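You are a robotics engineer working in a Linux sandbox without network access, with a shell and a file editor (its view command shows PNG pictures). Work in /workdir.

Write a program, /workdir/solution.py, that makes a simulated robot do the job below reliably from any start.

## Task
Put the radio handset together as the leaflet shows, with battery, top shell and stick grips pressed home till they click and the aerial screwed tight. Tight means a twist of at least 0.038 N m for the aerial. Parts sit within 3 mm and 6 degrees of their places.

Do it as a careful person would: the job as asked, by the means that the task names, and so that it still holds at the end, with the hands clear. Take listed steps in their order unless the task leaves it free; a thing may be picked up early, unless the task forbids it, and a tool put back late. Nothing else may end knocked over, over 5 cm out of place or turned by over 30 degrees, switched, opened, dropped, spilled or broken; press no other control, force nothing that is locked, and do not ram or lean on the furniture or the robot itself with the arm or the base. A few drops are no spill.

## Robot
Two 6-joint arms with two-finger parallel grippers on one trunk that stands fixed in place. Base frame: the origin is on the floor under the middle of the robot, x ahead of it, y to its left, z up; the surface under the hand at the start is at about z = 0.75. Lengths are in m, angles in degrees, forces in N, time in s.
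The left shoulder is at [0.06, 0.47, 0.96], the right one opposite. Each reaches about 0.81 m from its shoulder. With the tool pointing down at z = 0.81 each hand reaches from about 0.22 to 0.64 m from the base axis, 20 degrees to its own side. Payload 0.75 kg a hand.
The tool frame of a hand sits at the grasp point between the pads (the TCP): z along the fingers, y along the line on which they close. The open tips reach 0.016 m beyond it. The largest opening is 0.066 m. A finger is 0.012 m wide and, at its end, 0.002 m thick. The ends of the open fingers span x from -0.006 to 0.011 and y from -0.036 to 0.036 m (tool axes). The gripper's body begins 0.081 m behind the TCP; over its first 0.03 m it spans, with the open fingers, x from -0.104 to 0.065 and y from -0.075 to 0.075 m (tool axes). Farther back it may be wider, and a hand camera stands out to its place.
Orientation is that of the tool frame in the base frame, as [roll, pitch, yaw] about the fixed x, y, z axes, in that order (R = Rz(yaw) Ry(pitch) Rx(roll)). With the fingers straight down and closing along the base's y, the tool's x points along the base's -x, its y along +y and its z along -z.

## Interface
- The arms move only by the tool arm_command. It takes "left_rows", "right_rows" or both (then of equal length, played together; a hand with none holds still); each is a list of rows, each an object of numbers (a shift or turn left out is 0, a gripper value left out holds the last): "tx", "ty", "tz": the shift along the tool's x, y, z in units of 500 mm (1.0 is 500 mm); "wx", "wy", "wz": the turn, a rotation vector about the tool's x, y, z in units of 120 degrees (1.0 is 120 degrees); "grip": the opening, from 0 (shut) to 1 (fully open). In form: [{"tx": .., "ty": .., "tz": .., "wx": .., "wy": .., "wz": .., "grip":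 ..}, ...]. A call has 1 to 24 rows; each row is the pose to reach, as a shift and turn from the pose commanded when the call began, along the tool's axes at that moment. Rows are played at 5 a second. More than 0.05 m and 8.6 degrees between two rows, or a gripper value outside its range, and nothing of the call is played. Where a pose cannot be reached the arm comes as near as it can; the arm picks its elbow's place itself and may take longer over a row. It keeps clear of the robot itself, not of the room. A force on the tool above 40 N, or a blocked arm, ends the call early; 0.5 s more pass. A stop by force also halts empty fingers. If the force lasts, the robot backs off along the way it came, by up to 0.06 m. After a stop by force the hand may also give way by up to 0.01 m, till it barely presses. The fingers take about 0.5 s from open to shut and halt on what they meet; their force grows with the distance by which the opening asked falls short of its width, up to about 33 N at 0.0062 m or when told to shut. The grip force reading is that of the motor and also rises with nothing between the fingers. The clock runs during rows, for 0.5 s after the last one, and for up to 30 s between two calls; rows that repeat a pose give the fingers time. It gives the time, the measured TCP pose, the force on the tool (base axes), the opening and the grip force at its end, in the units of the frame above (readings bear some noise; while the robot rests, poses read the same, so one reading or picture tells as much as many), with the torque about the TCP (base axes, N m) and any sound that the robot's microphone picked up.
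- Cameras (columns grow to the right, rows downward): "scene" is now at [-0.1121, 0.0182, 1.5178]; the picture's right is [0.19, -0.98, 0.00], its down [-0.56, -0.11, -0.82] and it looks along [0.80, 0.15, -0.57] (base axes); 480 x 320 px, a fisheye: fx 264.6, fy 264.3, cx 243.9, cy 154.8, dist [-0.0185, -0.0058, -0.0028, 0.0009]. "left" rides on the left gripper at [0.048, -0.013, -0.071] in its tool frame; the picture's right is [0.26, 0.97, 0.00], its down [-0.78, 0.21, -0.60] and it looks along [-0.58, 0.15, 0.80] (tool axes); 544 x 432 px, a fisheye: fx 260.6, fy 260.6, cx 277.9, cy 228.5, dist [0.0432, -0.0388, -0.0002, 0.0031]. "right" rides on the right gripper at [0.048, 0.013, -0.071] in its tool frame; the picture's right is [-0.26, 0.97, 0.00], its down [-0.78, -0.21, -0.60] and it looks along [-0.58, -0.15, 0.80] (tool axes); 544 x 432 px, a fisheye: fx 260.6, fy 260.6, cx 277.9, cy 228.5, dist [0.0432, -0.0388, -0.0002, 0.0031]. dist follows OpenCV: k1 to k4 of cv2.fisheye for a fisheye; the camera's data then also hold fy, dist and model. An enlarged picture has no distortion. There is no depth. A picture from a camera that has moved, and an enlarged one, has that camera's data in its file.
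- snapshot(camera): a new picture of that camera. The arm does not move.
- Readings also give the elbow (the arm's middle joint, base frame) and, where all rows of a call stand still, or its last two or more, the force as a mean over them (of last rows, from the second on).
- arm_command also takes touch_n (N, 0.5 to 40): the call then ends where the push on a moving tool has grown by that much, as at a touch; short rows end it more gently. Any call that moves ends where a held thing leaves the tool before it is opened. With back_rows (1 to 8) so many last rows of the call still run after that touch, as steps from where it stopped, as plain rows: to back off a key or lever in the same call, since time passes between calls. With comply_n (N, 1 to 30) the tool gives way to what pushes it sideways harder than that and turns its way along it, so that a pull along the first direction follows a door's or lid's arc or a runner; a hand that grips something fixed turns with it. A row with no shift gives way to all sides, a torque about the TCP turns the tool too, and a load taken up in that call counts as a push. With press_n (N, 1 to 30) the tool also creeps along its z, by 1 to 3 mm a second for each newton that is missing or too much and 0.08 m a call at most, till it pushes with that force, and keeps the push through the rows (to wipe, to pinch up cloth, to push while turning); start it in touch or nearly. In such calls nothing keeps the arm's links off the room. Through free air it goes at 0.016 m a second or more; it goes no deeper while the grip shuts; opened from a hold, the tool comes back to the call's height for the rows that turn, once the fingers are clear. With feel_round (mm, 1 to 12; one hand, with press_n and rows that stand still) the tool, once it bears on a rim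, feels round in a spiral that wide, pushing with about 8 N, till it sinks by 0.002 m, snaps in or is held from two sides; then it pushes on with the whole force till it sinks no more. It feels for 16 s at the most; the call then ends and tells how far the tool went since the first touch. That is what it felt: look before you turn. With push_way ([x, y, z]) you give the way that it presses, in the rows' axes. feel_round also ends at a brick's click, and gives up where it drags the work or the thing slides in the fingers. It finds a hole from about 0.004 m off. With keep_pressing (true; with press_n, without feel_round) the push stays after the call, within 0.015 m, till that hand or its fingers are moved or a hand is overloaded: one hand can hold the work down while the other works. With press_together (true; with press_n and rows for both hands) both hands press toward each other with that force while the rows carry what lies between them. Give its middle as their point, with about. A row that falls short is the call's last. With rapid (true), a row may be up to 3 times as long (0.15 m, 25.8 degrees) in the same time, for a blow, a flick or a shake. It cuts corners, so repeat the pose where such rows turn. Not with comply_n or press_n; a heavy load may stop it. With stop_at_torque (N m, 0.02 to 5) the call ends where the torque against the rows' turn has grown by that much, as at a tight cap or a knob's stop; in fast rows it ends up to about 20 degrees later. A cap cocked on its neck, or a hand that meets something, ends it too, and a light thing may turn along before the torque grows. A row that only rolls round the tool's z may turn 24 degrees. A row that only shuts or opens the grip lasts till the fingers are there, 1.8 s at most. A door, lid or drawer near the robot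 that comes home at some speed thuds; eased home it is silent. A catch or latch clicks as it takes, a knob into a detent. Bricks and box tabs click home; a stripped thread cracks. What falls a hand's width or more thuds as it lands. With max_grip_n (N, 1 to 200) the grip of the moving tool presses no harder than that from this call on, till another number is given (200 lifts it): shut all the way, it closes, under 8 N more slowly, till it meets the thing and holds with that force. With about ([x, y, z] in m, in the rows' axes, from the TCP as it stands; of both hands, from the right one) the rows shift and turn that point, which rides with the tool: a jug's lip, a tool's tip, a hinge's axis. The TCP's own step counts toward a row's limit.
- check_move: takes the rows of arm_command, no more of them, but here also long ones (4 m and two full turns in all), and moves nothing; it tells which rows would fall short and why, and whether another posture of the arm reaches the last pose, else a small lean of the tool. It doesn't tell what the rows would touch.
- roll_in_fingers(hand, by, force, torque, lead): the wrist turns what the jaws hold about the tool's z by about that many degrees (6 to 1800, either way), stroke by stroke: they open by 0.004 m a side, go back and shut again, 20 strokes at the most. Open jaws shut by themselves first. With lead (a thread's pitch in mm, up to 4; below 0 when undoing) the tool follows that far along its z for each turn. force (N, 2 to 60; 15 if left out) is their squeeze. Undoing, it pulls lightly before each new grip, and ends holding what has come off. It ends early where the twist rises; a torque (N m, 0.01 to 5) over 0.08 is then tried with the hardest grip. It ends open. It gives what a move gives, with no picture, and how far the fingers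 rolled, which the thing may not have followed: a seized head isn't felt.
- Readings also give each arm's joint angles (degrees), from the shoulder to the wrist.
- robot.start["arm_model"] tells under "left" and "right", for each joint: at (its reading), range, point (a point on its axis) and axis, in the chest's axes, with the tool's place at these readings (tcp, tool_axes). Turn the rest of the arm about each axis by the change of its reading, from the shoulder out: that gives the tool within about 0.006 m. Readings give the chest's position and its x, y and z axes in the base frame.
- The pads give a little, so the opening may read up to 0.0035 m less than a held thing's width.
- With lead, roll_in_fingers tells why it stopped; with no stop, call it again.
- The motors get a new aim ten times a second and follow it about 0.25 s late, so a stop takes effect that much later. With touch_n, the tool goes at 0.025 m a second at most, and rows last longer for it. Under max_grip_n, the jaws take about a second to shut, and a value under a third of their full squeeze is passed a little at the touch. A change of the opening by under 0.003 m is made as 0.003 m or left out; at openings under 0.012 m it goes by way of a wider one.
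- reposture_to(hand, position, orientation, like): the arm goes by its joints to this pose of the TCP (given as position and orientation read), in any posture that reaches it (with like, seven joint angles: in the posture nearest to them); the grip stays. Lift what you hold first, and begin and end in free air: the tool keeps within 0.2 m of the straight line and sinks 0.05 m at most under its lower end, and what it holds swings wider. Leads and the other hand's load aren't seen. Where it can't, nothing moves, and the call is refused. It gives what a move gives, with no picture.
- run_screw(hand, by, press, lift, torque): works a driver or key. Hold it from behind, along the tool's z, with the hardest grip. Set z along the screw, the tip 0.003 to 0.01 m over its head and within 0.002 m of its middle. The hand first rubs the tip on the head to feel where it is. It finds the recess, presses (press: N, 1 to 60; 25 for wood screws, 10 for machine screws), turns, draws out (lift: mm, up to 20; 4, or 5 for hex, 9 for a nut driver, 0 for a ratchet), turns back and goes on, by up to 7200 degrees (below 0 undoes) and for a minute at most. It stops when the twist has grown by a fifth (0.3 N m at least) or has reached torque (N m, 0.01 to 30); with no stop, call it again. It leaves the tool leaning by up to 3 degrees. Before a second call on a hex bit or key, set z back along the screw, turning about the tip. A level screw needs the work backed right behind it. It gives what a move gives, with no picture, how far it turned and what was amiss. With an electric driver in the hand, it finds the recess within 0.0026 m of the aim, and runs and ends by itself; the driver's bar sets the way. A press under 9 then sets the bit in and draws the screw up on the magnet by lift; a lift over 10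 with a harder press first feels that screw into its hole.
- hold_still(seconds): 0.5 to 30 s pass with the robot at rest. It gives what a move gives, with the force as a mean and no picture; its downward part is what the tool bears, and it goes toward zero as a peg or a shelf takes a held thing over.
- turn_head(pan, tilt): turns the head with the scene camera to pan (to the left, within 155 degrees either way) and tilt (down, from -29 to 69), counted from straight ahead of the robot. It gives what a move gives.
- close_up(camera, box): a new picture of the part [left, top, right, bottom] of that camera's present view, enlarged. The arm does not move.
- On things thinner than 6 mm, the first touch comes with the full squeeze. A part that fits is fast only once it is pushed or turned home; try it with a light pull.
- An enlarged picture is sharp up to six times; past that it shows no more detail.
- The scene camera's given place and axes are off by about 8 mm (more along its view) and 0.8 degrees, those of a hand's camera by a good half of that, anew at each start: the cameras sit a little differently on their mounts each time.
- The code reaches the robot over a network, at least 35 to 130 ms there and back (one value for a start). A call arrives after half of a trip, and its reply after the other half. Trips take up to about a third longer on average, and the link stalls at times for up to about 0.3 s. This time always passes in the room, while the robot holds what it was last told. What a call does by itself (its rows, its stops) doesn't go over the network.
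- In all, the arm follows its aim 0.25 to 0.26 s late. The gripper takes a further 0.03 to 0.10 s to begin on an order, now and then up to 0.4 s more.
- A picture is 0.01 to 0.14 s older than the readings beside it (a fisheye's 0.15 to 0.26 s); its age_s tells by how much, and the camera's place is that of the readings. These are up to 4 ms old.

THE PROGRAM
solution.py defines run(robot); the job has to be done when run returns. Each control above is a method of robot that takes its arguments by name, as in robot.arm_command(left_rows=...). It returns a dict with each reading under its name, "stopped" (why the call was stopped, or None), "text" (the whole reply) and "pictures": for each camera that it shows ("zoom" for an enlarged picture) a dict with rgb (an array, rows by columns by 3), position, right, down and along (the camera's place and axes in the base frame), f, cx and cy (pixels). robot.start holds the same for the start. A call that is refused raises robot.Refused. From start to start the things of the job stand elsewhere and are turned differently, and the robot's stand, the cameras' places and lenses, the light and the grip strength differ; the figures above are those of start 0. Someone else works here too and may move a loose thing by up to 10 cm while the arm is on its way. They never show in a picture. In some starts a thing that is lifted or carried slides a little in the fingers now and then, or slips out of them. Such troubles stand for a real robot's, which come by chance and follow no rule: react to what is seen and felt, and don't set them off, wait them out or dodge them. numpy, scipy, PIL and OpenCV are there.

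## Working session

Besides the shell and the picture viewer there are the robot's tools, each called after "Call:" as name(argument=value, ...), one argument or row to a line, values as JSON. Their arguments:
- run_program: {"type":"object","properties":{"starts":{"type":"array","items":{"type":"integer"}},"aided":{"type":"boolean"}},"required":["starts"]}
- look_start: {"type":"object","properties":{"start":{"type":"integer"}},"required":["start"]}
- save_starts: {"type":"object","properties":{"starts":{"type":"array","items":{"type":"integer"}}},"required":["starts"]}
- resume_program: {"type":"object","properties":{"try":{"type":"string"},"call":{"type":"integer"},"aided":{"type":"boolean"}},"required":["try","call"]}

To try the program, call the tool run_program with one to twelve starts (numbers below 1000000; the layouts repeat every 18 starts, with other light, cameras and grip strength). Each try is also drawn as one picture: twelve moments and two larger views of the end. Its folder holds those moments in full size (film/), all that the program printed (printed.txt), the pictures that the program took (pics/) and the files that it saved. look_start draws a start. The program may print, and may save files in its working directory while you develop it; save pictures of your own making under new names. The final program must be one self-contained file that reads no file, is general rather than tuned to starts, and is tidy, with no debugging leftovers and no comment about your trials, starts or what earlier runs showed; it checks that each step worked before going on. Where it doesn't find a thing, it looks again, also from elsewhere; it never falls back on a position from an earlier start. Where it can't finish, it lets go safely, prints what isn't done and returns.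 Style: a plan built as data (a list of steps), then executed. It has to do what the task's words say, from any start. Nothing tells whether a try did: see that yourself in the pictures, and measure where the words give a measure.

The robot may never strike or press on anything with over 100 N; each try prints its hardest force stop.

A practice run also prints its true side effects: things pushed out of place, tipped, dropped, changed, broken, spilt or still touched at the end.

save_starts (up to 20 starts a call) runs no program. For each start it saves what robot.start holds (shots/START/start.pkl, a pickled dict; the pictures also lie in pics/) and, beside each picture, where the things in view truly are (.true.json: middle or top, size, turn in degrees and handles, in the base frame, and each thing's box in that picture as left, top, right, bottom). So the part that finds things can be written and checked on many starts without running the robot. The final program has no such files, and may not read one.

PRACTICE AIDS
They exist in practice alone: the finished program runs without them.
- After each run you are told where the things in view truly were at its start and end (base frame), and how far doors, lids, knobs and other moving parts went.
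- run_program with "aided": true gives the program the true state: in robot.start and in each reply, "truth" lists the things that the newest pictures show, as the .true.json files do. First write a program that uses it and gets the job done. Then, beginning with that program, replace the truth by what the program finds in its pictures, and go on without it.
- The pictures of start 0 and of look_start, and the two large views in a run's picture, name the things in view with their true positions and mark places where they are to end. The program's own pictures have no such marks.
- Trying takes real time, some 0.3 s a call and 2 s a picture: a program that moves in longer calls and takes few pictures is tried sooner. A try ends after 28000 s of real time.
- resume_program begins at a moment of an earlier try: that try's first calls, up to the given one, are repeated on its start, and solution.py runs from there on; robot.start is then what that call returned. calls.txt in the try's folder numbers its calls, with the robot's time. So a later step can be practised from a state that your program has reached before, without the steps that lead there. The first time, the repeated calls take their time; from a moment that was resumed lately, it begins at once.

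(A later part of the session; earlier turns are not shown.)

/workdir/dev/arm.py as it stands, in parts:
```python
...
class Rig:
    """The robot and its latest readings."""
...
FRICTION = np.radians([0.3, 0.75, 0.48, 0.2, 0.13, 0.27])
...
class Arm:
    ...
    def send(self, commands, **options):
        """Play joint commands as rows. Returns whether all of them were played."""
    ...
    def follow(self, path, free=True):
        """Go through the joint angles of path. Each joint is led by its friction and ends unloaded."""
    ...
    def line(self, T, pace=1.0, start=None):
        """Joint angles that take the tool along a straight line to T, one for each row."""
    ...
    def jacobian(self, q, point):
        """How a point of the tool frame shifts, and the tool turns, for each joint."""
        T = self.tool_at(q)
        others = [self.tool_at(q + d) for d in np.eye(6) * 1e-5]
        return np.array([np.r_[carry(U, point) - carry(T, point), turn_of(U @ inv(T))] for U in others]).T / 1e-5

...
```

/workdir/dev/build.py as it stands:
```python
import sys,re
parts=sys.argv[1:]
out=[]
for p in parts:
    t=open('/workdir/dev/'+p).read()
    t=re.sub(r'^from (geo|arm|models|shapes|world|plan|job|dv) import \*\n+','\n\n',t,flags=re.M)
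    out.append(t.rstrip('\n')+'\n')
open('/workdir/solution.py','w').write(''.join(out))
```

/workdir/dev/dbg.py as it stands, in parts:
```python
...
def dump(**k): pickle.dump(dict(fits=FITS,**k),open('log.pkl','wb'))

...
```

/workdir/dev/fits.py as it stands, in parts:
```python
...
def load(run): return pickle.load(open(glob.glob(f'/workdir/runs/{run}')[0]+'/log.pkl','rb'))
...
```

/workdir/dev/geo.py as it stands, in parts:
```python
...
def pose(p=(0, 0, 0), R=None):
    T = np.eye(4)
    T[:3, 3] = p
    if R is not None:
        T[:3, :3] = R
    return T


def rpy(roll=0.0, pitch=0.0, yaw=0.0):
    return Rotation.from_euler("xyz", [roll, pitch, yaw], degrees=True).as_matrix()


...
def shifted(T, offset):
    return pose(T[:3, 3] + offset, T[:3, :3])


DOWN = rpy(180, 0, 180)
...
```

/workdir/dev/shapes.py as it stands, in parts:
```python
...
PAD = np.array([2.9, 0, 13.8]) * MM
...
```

```bash
cd /workdir/runs; sed -n '/===== lamp/,$p' 020_start0/log.txt | grep -v -e calibrate -e ' J ' | sed 's/  */ /g' | cut -c1-150 | head -130
```

```text
 195.5 ===== lamp button
 195.5 find lamp button (array([ 70.3, -63.1, 0.1]), array([-0., -0., 0.]))
 195.5 move left True 0.07708375930095092 lean 5.000026825350047 5.0000110772805675
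 204.0 fit 43 sight 0.68 [ 0.3 0.4 1.7 -0. -0. 0. ]
 206.4 fit 44 sight 0.66 [-0.3 0.4 0.2 0. -0. 0. ]
 210.7 n [ 0.5 -0. 0.2]
 211.8 grip 0.0 -> 9.9 33.0 N
 217.5 fit 45 0.61 0.64 part vs seat [ 0.3 0.6 26.9 -0.3 -0.8 -0.4] in hand [ 3.3 0.2 26.3]
 221.1 fit 47 0.61 0.60 part vs seat [ 1.6 0.1 13.9 -0.3 -0.5 -0.5] in hand [ 3. 0.3 26.5]
 224.2 fit 49 0.60 0.60 part vs seat [-0.1 0.4 10.9 0.1 -0.4 -0.5] in hand [ 2.8 0.4 26.9]
 234.9 lower 8.1 short -0.1
 236.5 d [0.6 0.1 0.5]
 236.5 fit 51 0.58 0.54 part vs seat [-0.1 -0. -0.2 0. -0.5 -0.1] in hand [ 2.9 0.4 26.4]
 239.1 push 8 True [-0.3 0.1 -0.1] F [-2.9 3.4 4.4]
 240.1 fit 53 0.58 0.60 part vs seat [-0.4 -0.1 0. 0.1 0. 0.1] in hand [ 2.9 0.4 26.4]
 242.8 grip 19.5 -> 19.9 0.2 N
 245.2 fit 55 run 0.71 [-1.5 -0.6 1.7 -0.6 -0.3 -0. ]
 245.2 fit 56 run 0.62 [-0.3 -0.5 -0.2 0.1 0.3 0.1]
 245.2 RESULT [-1.3 -0.1 1.9 -0.7 -0.6 -0.1]
 252.2 ===== top shell
 252.2 find top shell (array([-86.3, -27.1, 0.6]), array([ 0. , -0. , -6.7]))
 252.2 move left True 0.05098116850205289 lean 2.091309789151873e-06 1.1891690845819462e-05
 260.5 fit 57 sight 0.98 [ 0.8 0.2 -1.4 0.1 -0.4 -0.1]
 262.7 fit 58 sight 0.97 [-0.2 -0.1 0.1 -0.1 0. 0. ]
 266.9 n [-0.5 0.5 -0.8]
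 268.5 grip 0.0 -> 53.4 33.2 N
 274.2 fit 59 0.92 0.71 part vs seat [-0.6 3.4 29.4 -0. 0.4 0.2] in hand [ 8.5 0.2 21.9]
 277.8 fit 61 0.92 0.80 part vs seat [ 0.1 0.1 18.9 -0.7 0.2 0.3] in hand [ 8.5 0.1 21.9]
 281.0 fit 63 0.93 0.85 part vs seat [-0.2 0.5 13.8 -0.1 0.1 0.2] in hand [ 8.5 0.1 21.9]
 286.0 lower 7.8 short -0.2
 287.8 d [-0.7 0.6 -1.8]
 287.8 fit 65 0.88 0.75 part vs seat [ 0.5 -0.6 1.9 0.4 1.2 -0. ] in hand [ 8.5 0.1 21.9]
 290.4 push 12 True [ 0.2 -0. -0.5] F [-7.8 10.5 10.1]
 291.6 push 16 True [ 0.4 0.1 -0.4] F [ 0.9 -1.2 15.3]
 292.8 push 20 True [ 0.1 0.3 -1. ] F [ 1.3 -0.4 16.7]
 293.9 TEXT arm_command heard: snap
 293.9 push 24 True [-0. 0.6 -2.1] F [-3.8 4.9 18.2]
 294.9 fit 67 0.86 0.74 part vs seat [ 0.2 -0.3 0. -0.3 0.7 -0. ] in hand [ 8.4 0.2 21.8]
 297.5 grip 62.0 -> 62.3 0.0 N
 299.9 fit 69 run 0.93 [ 0.2 -0.6 0.1 -0.4 0.2 -0.1]
 299.9 fit 70 run 0.72 [-0.2 -0.3 0.1 -0.2 0.1 -0.1]
 299.9 RESULT [ 0.3 -0.3 -0.1 -0.2 0.1 -0. ]
 308.0 ===== first stick grip
 308.0 find first stick grip (array([-115.1, -173.5, 0.1]), array([-0., -0., -0.]))
 308.0 move left True 0.08041066973432243 lean 5.000031105878101 5.0000110772805675
 316.4 fit 71 sight 0.71 [ 1.7 -0.4 -0.5 -0.1 -0.1 -0. ]
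 318.8 fit 72 sight 0.64 [-0.5 0.9 0.3 -0. -0.1 0. ]
 322.9 n [-0.1 -2.3 4.4]
 324.0 grip 0.0 -> 13.5 32.7 N
 329.7 fit 73 0.81 0.73 part vs seat [ 0.5 -2. 35.7 -1.3 -0.3 30.1] in hand [ 1. 0.2 23.3]
 333.7 fit 75 0.80 0.73 part vs seat [-1.5 2.1 18.7 -0.1 -0.3 30.1] in hand [ 0.8 0.3 23.4]
 337.2 fit 77 0.79 0.74 part vs seat [-1. 0.3 13.8 0.3 0.2 30.1] in hand [ 0.9 0.3 23.5]
 345.6 lower 8.2 short -0.5
 347.3 d [ 0.4 0.3 -2.4]
 347.3 fit 79 0.80 0.74 part vs seat [-0.2 -0.3 2.2 0.3 0.3 30.1] in hand [ 0.8 0.2 23.5]
 350.5 push 12 True [ 0.3 -0.2 -0.5] F [ 5.6 -6.8 9.2]
 351.7 push 16 True [-0.1 0.1 -0.5] F [-0.2 2. 10.4]
 352.9 TEXT arm_command heard: snap
 352.9 push 20 True [ 0.2 0.5 -1.6] F [-1.3 2.7 14.7]
 353.8 fit 81 0.83 0.77 part vs seat [ 0.1 -0.5 1.1 0.9 1.1 30.2] in hand [ 0.8 0.2 23.6]
 356.9 grip 23.0 -> 23.5 0.0 N
 359.3 fit 83 run 0.75 [-0.9 -0.6 2.2 -0.5 -0.1 -0. ]
 359.3 fit 84 run 0.78 [-0.6 -0.5 -0.1 0. -0.2 0.1]
 359.3 RESULT [-0.2 -0.1 2.4 -0.5 0.1 -0.1]
 366.4 ===== second stick grip
 366.4 find second stick grip (array([-10.6, -0.9, 46.9]), array([-0., -0., -0.]))
 366.4 move left True 0.007961650685358894 lean 3.91248236030638e-06 1.1891690845819462e-05
 372.8 fit 85 sight 0.76 [ 9.7 3.2 -13.3 -0. -0. -4.9]
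 375.5 fit 86 sight 0.54 [ 1.5 -0.5 -2.3 -0. -0. -3.7]
 379.8 n [ 0.2 -0.2 0.5]
 381.0 grip 0.0 -> 13.5 33.3 N
 387.1 fit 87 0.76 0.22 part vs seat [ 1.8 -0.6 32.8 1.6 2.6 -0.9] in hand [ 2.8 0.2 25.4]
 391.3 fit 89 0.78 0.22 part vs seat [ 3.2 -5.4 20.8 2.7 1.4 -1. ] in hand [ 2.7 0.1 25.6]
 395.5 fit 91 0.77 0.19 part vs seat [ 3. -1.6 23.2 1.8 4. -1. ] in hand [ 3. 0.2 26.1]
 407.2 lower 17.5 short 15.2
 408.3 push 9 True [-0.1 -0. -0. ] F [ 2.3 -4.7 9. ]
 408.3 fit 93 0.79 0.21 part vs seat [ 5. -8.6 19.1 8.2 6.4 -0.8] in hand [ 3.9 0.3 26.1]
 412.9 fit 95 0.78 0.23 part vs seat [ 4.2 -8.2 15.1 10. 3.8 -0.9] in hand [ 4.5 0.3 25.8]
 424.5 lower 9.7 short 9.1
 425.7 push 9 True [-0.1 0.1 0. ] F [ 2.1 -2.7 10.9]
 425.7 fit 97 0.82 0.22 part vs seat [ 3. -3.8 16.5 12.5 5.1 -0.5] in hand [ 4.9 0. 25.5]
 430.6 fit 99 0.79 0.19 part vs seat [ 3.4 -2. 16.6 7.1 7.4 0.9] in hand [ 6.4 0.3 25. ]
 442.0 lower 9.8 short 9.4
 443.2 push 9 True [-0.1 -0. -0. ] F [ 4.3 -5.7 12.9]
 443.2 fit 101 0.85 0.23 part vs seat [ 4.3 -9.7 14.6 10. 9.1 1.6] in hand [ 7.4 0.6 24.5]
 448.6 fit 103 0.87 0.16 part vs seat [ 1.4 -4.7 15.3 6.1 7.9 -0.1] in hand [ 8.5 0.6 23.9]
 457.0 lower 8.7 short 8.5
 458.2 push 9 True [-0.4 0.6 0. ] F [ 1.6 -4.6 11.3]
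 458.2 fit 105 0.87 0.19 part vs seat [-3.4 -6.4 15.5 8.5 7.7 -1.3] in hand [ 9.3 0.5 23.3]
 480.7 fit 107 0.87 0.26 part vs seat [-4.7 -0.7 13.1 7.5 4.7 -2. ] in hand [10.1 0.4 22.5]
 492.0 lower 5.7 short 4.5
 493.2 push 9 True [-0.5 0.8 0. ] F [ 1.8 -1.2 13. ]
 493.2 fit 109 0.76 0.26 part vs seat [-2.9 -2.7 8.2 11.2 4.3 0.2] in hand [10.7 0.2 21.7]
 496.3 push 12 True [-0.4 0.6 -0.1] F [ 2.3 0.9 12.8]
 497.5 push 16 True [-0.6 0.6 -0.2] F [ 2.6 0. 17.6]
 498.7 push 20 True [-0.9 0.7 -0.5] F [ 3.2 0.1 20.5]
 499.9 push 24 True [-3. 2. -2.3] F [ 3.5 2. 21.4]
 501.1 push 28 True [-3.3 2.1 -2.9] F [ 4.9 0.8 24.8]
 502.3 push 32 True [-5.8 3.6 -5.5] F [ 4.9 4.2 23.8]
 503.5 push 36 True [-7.1 4.7 -6.9] F [ 5.3 4.6 25.9]
 504.6 fit 111 0.36 0.26 part vs seat [-9.6 5. -0.7 10.7 8.2 1.2] in hand [12.9 -1.6 25.4]
 507.8 grip 23.0 -> 23.5 0.0 N
 521.5 fit 113 run 0.48 [-3.4 2.2 9.1 1.3 -5.2 0. ]
 521.5 fit 114 run 0.30 [-6.8 -1.7 -3. -0.4 4.8 3.1]
 521.5 RESULT [ -2.4 3.5 11.9 1.5 -10.1 -3.1]
```

View /workdir/runs/020_start0/film.png

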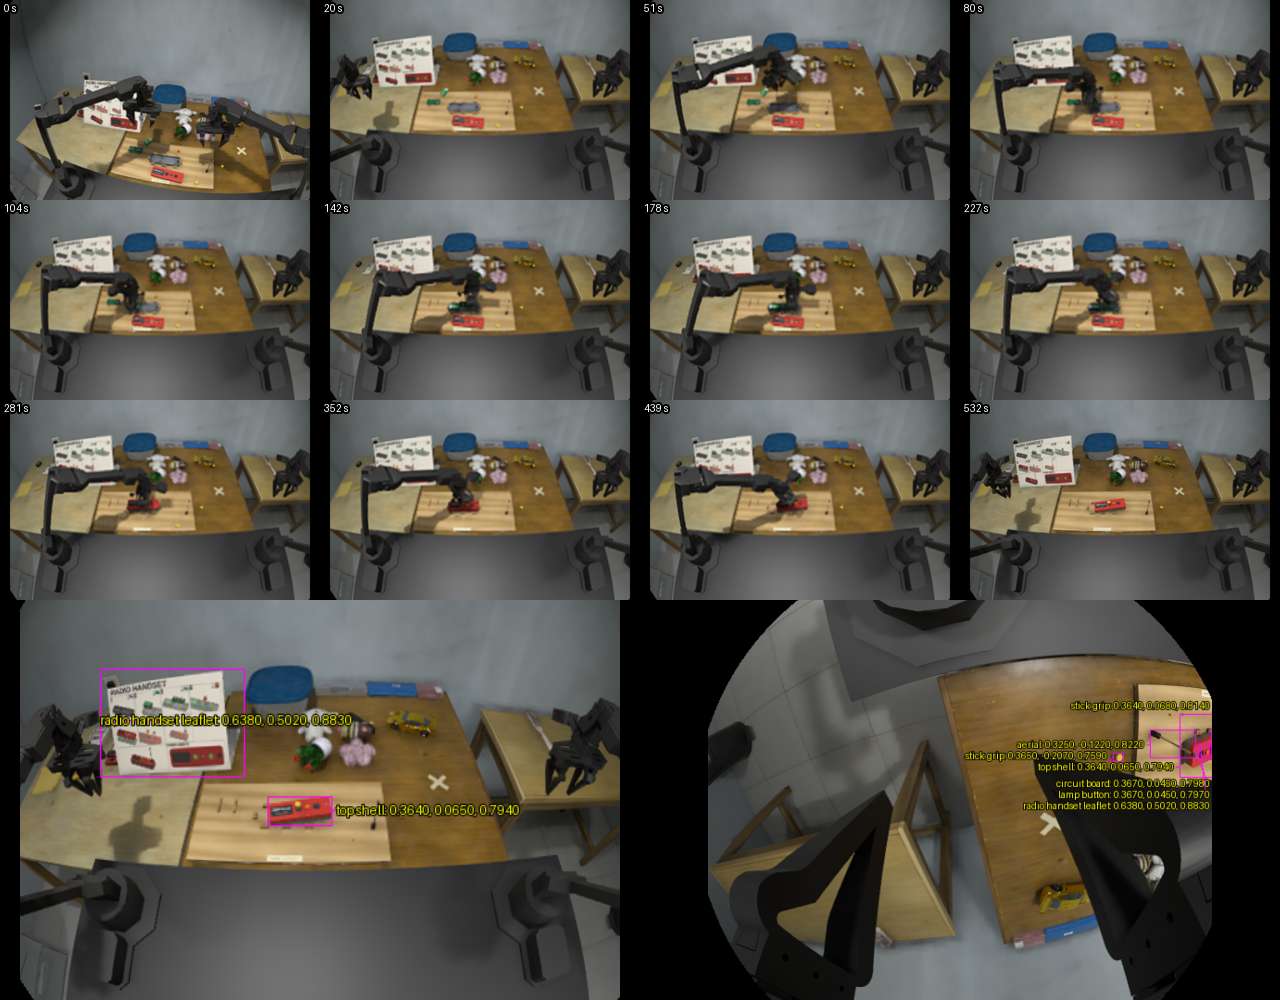

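```bash
cd /workdir/runs && for r in 020_start0 020_start2; do grep -E 'J . plan \[ *-?0\. +-?0\. +-?0\. ' $r/log.txt | awk '$1<380' | sed -E 's/ +/ /g; s/J . plan \[ ?-?0\. -?0\. -?0\./[/; s/ b \[.*//' ; echo; done | paste - - | cut -c1-170; sed -n '/===== circuit/,$p' 020_start2/log.txt | grep -v -e calibrate -e ' J ' | sed 's/  */ /g' | cut -c1-150 | tail -22
```

```text
 89.3 [ -3.4 -12.3 5.7] err [ 0.3 -0.7 -0.6 -3.4 -0.1 4.2]	 90.7 [ 2.6 0.9 -3.4] err [ 0. 0. -0.5 3.4 2.2 -0.3]
 92.0 [ -3.5 -1.5 0.4] err [-0.1 0.3 -0.9 -2.7 1.9 -0.3]	 93.4 [ 3. -0.6 0. ] err [-0.6 -0.5 0.4 -1.4 -0.5 -1.5]
 94.8 [ 2.8 0. 0. ] err [-0.4 -0.3 -0.4 1.8 -0.4 -3.3]	 150.1 [ -3.2 -7.4 3.2] err [-0.4 -0.4 0.3 4.9 -2.1 1.1]
 151.5 [ -3.8 1.7 -2. ] err [ 0.2 0.4 -0.7 2.6 -2.9 -2.4]	 152.9 [ -3.2 3.8 2.9] err [ 0. 0. 0. 3.2 -3.8 -2.9]
 154.3 [ -3.2 3.8 2.9] err [-0.3 0.1 -0.1 3.2 -3.8 -3.2]	 155.7 [ -2.5 3.9 2.6] err [ 0. -0.5 -0.2 2.5 -3.2 -2.6]
 163.9 [ 3.8 -2.8 -1.1] err [ 0.6 -0.5 -0.3 -1.4 -2.2 2.5]	 165.3 [ -0. 2.7 -1.3] err [-0.1 0.5 -1.3 0. -2. -2.3]
 166.7 [ 0.2 3.5 2.2] err [-0.1 0.3 -0.5 -0.2 -3.2 -2.3]	 168.1 [ 0.5 3.8 2. ] err [-0.1 0. -9. 2.5 5.6 -2.1]
 169.4 [ -2.2 4.8 1.9] err [-0. -0.2 -2.3 1.9 0. -2. ]	 227.2 [ -0.7 -9.8 0.4] err [-0.6 0.1 -0.5 2.4 -5.5 -1.1]
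 228.6 [ -0.9 6.1 -0.2] err [ 0.2 0.5 -1.2 1.1 -2.3 -5.1]	 229.9 [ -1.6 3.8 5.5] err [-0.1 -1. 1.9 1.8 -6.4 -5.6]
 231.3 [ -1.5 4. 5.4] err [-0.1 -0.1 0.3 1.4 -4. -3.7]	 232.7 [ -1.1 3.7 3.4] err [ 0.1 0.4 -1.2 0.9 -1.1 -3.4]
 283.9 [ -0.7 -9.7 3.9] err [ 0.5 0.5 -2.2 -1. 1.5 1.3]	 340.4 [ 2.4 -9.3 -1.2] err [-0.2 -0.6 -1.2 0.7 -0.9 1.5]
 341.8 [ -0.1 2.5 -2. ] err [ 0.1 -0.1 -0.3 -1.4 -0.9 -5.8]	 343.2 [ 1.2 1.3 6. ] err [-0.3 0.5 -3. 0.4 3.2 -2.2]
	 85.0 [ 0.5 -3.4 -5.1] err [-0.3 -0.7 1.3 5.4 1. -1.4]
 86.4 [ -4.5 -2.6 0.7] err [ 0.1 -0.8 1.3 -1.7 -2.6 0.6]	 141.1 [ -6.9 -6.6 4. ] err [ 0.6 -0.7 1.6 1.4 -1.3 2.1]
 142.5 [ -2.9 -0.4 -1. ] err [-0.2 0.7 -1.2 0.1 -5.8 1.9]	 143.9 [ 0.6 7.1 -2.4] err [ 0.6 -1. 1.3 3.8 -1.8 -2.2]
 145.3 [ -5.3 0.4 3.3] err [-0.1 0.3 -0.7 5.3 -0.1 -3.4]	 146.7 [ -5. 0.8 3.2] err [-0.5 -0.9 -4.1 0.1 9.6 -4. ]
	
 107.8 find circuit board (array([ 36.2, 170.6, 6.7]), array([ 0. , -0. , 0.2]))
 107.8 move left True 0.273345276344902 lean 2.049056751003836e-05 1.911004052732249e-05
 118.7 fit 21 sight 0.83 [-3.1 0.9 0.6 -0.3 -0.3 -0. ]
 121.0 fit 22 sight 0.81 [ 0.3 0.2 -0. -0. -0. -0. ]
 125.3 n [ 1. -0.9 -0.2]
 126.5 grip 0.0 -> 18.3 33.5 N
 133.2 fit 23 0.76 0.72 part vs seat [ 1.3 -0.9 24.9 0.9 -0.2 0.9] in hand [27.6 -1.8 21.7]
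 136.2 fit 25 0.77 0.79 part vs seat [-0.3 -0.2 11.4 0. 0.2 -0.1] in hand [27.6 -1.8 21.7]
 138.7 fit 27 0.78 0.78 part vs seat [ 0.9 1.2 7.3 0.3 -0.1 0.1] in hand [27.6 -1.8 21.7]
 148.8 lower 7.0 short 3.2
 150.0 push 9 True [ 0. 0.6 -1.7] F [ 0.4 -2.1 4.4]
 151.8 d [-0.5 -0.5 0.2]
 151.8 fit 29 0.78 0.70 part vs seat [ 0.4 -0.5 0.2 0.2 0.4 -0. ] in hand [27.6 -1.8 21.6]
 154.0 push 8 True [-0.6 1. -0.3] F [-3.5 3.5 4.5]
 155.0 fit 31 0.78 0.75 part vs seat [ 0. -0. 1.2 0.3 0.4 -0. ] in hand [27.7 -1.8 21.4]
 157.2 grip 27.0 -> 27.3 0.1 N
 159.6 fit 33 run 0.83 [-0.1 0.5 -0.7 0.4 -0.1 0. ]
 159.6 fit 34 run 0.74 [-0.6 0.9 -0.8 0.2 0.4 0. ]
 159.6 RESULT [ 0.4 -0.3 0.2 0.2 -0.5 -0. ]
 169.6 ===== lamp button
 169.6 find lamp button (array([44.9, 18.8, 8.1]), array([96.5, -0. , 91.5]))
 169.6 move left False 11.773324660552795 lean 8.497300449592172 8.500000000000002
```

```bash
cd /workdir/dev && cat > x3.py <<'E'
import pickle
def run(robot):
    rig=Rig(robot); a=rig.arms[0]; rng=np.random.default_rng(1); L=[]
    T=pose((0.36,0.08,0.89),rpy(yaw=-90)@DOWN)
    a.follow(a.line(shifted(T,(0,0,0.02)))); a.follow(a.line(T,0.3)); a.follow(a.line(shifted(T,(0.01,0,0.015)),0.3)); a.follow(a.line(T,0.3))
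    q0=a.q; b=a.bias.copy(); W=np.array([0,0,0,1,1,1.]); f=FRICTION
    def do(tag,goal,cmds):
        a.send([c+b for c in cmds]); L.append((tag,goal-q0,a.q-q0))
    for k in range(15): do('rest',q0,[q0+rng.normal(size=6)*1e-4 for _ in range(4)])
    for k in range(30):
        g=q0+W*rng.uniform(-4e-3,4e-3,6); do('uni',g,[g-W*(f+0.008)]*2+[g+W*f]*3+[g])
    for k in range(30):
        g=q0+W*rng.uniform(-4e-3,4e-3,6); do('uniramp',g,[g-W*(f+0.008)]*2+[g+W*(f-s) for s in (0.006,0.003,0.001,0,0)]+[g])
    for k in range(30):
        g=q0+W*rng.uniform(-4e-3,4e-3,6); do('unihold',g,[g-W*(f+0.008)]*2+[g+W*f]*3)
    E2=np.eye(6)[1]
    for k in range(10):
        for s in (1,-1):
            g=q0+E2*0.012*(s>0); do('j2%+d'%s,g,[g+E2*s*(f-x) for x in (0.008,0.004,0.001,0,0,0)]+[g])
    A=np.ones(6)
    for k in range(30):
        g=q0+rng.uniform(-4e-3,4e-3,6); do('all',g,[g-(f+0.008)]*2+[g+(f-s) for s in (0.006,0.003,0.001,0,0)]+[g])
    pickle.dump((L,q0,b,a.jacobian(q0,PAD)),open('log.pkl','wb'))
E
python3 build.py geo.py shapes.py arm.py x3.py
```

```text
(no output)
```

Call:
run_program(
  starts=[0],
)

```text
start 0: the program ran to its end; ended at 302 s after 159 calls; force stops 0; side effects: none; picture: runs/021_start0/film.png
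truly, at the start (base frame, m): circuit board middle [0.4, 0.27, 0.786], turned -90.0 degrees; lamp button middle [0.435, 0.037, 0.773], turned -41.0 degrees; block battery middle [0.47, 0.216, 0.773], turned 151.0 degrees; top shell middle [0.279, 0.073, 0.771], turned -97.0 degrees; stick grip middle [0.365, -0.207, 0.759], turned -38.0 degrees; stick grip middle [0.25, -0.073, 0.773], turned 30.0 degrees; aerial middle [0.325, -0.122, 0.822], turned -90.0 degrees; lower shell middle [0.365, 0.1, 0.781], turned -90.0 degrees; handset job board middle [0.355, 0.1, 0.761], turned -90.0 degrees; plush flower middle [0.592, -0.099, 0.768]; artificial plant middle [0.583, 0.034, 0.781], turned -129.0 degrees; striped plush pig middle [0.684, -0.101, 0.776]; drive stick middle [0.712, -0.154, 0.787], turned to -0.0 degrees (shut 0.0, open 25.0); radio handset leaflet middle [0.638, 0.502, 0.883], turned -89.0 degrees
truly, at the end (base frame, m): circuit board middle [0.4, 0.27, 0.786], turned -90.0 degrees; lamp button middle [0.435, 0.037, 0.773], turned -41.0 degrees; block battery middle [0.47, 0.216, 0.773], turned 151.0 degrees; top shell middle [0.279, 0.073, 0.771], turned -97.0 degrees; stick grip middle [0.365, -0.207, 0.759], turned -38.0 degrees; stick grip middle [0.25, -0.073, 0.773], turned 30.0 degrees; aerial middle [0.325, -0.122, 0.822], turned -90.0 degrees; lower shell middle [0.365, 0.1, 0.781], turned -90.0 degrees; handset job board middle [0.355, 0.1, 0.761], turned -90.0 degrees; artificial plant middle [0.583, 0.034, 0.781], turned -129.0 degrees; plush flower middle [0.592, -0.099, 0.768]; striped plush pig middle [0.684, -0.101, 0.776]; plush puppy middle [0.74, 0.031, 0.768]; drive stick middle [0.712, -0.154, 0.787], turned to -0.0 degrees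 (shut 0.0, open 25.0); remote control middle [0.74, -0.121, 0.761], turned -136.0 degrees
truly, parts that move: drive stick turns from 0 (shut) to 25 (open) degrees: -0 at the start, -0 to -0 on the way, -0 at the end
```

```bash
cd /workdir/dev && cat > t22.py <<'E'
import pickle,numpy as np,glob,sys
np.set_printoptions(precision=1,suppress=True,linewidth=200)
L,q0,b,J=pickle.load(open(sorted(glob.glob('/workdir/runs/*_start0'))[-1]+'/log.pkl','rb'))
print('bias',b*1e3)
for tag in dict.fromkeys(l[0] for l in L):
    e=np.array([l[2]-l[1] for l in L if l[0]==tag])*1e3
    print(tag,'mean',e.mean(0),'sd',e.std(0),'diffsd',np.diff(e,axis=0).std(0)/1.414,'tip sd %s'%np.round((e@J[:3].T).std(0),2).tolist())
    if tag in('rest','uni','unihold','all'):
        for j in (2,4): print('   J%d'%(j+1),e[:,j])
E
python3 t22.py
```

```text
bias [-0.6 -8.5  3.3 -4.5 -3.7 -0.2]
rest mean [-0.5 -0.8 -0.3  2.1 -0.2 -1.3] sd [0.4 0.5 0.6 1.1 1.3 0.5] diffsd [0.3 0.3 0.6 0.9 0.9 0.4] tip sd [0.17, 0.21, 0.16]
   J3 [-0.2 -0.5 -1.   1.   0.5 -0.9 -1.3 -0.3 -0.3 -0.7 -0.1 -0.4 -0.5  0.4  0.2]
   J5 [ 1.4  0.9  1.3 -0.9 -0.5  1.7  1.7 -1.  -1.   0.3 -0.9 -0.7 -2.1 -2.4 -0.8]
uni mean [-0.4 -3.1  1.   1.6 -0.2 -0.9] sd [0.4 0.8 2.9 1.7 3.4 3.2] diffsd [0.4 0.6 1.4 1.5 3.2 2.8] tip sd [0.58, 0.62, 0.78]
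   J3 [-0.2  1.6  3.8  5.   2.8  3.1  4.2  1.9 -0.8 -3.9 -2.  -2.7 -2.3 -1.3 -0.6 -0.5  0.8  1.4  3.   4.3  3.2  1.6  4.   3.6  3.3  4.1  4.2 -3.3 -3.1 -5.1]
   J5 [ 3.  -5.7 -2.3 -4.8  0.7 -0.5 -1.9  0.2  7.1  2.4  4.7 -1.1 -0.3 -1.3 -1.8  1.5 -2.3 -5.5 -2.7  1.3  1.9 -3.4 -4.7 -2.3  1.7 -1.7 -1.4  8.8 -1.2  4.4]
uniramp mean [ 0.  -4.5  2.2  1.5 -0.9 -2.5] sd [0.3 0.7 1.7 1.6 2.4 3.1] diffsd [0.3 0.5 1.2 1.4 2.8 3.2] tip sd [0.45, 0.5, 0.44]
unihold mean [ 0.1 -5.   1.3  1.9  0.3 -1.9] sd [0.3 0.5 1.8 1.7 3.5 2.9] diffsd [0.3 0.5 1.4 1.5 4.  2.6] tip sd [0.49, 0.59, 0.49]
   J3 [ 3.7  0.2  2.5  2.2  2.   2.  -0.   0.8 -0.9  0.3  2.   0.4  0.5  0.8  0.9  2.2  0.7 -0.1  1.2  0.8  1.7  0.   0.1  0.3 -0.   4.8  6.6  5.3 -1.3  0.1]
   J5 [-4.1  3.9 -5.2  2.4 -2.5 -1.3  3.3 -3.8  0.1  0.1 -6.5  4.2 -3.7  2.9  4.1  0.8  4.1  1.9  6.2 -0.6  4.   0.7  2.3  0.9  0.8 -3.2 -4.6 -2.1  7.3 -3. ]
j2+1 mean [ 0.5 -2.8  3.3  0.4 -0.9  0.8] sd [0.4 1.3 2.3 1.4 2.6 1. ] diffsd [0.2 1.8 2.1 1.5 2.6 0.7] tip sd [0.43, 0.58, 0.62]
j2-1 mean [ 0.5  0.1  1.8  2.4 -1.8  0.6] sd [0.5 2.6 1.7 0.9 1.7 1.3] diffsd [0.3 2.9 1.1 0.8 2.2 0.5] tip sd [0.34, 0.64, 1.16]
all mean [ 1.6 -2.5  6.7  1.6 -0.9  0.4] sd [1.4 3.1 4.2 1.3 3.6 2.6] diffsd [1.6 3.  4.4 1.4 3.4 2.3] tip sd [0.84, 0.75, 1.04]
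   J3 [11.6  3.9  5.4  3.5  9.7  5.7  0.3  6.6 10.  10.6 10.2  4.1  4.8 11.2  0.7  8.8  9.4  3.4  8.1  1.5 11.8 11.4  6.4 -2.   6.4  5.3  5.5 17.2  9.8  0.4]
   J5 [-1.3  0.2 -9.   2.7 -3.4 -0.3  3.4  1.4  2.4 -5.8 -6.8 -0.8 -0.6 -2.1  4.5 -0.2 -0.9  0.6  0.2 -1.9 -3.9 -5.2 -2.4  5.5  0.7 -5.3 -2.1 -4.9  2.5  5.9]
```

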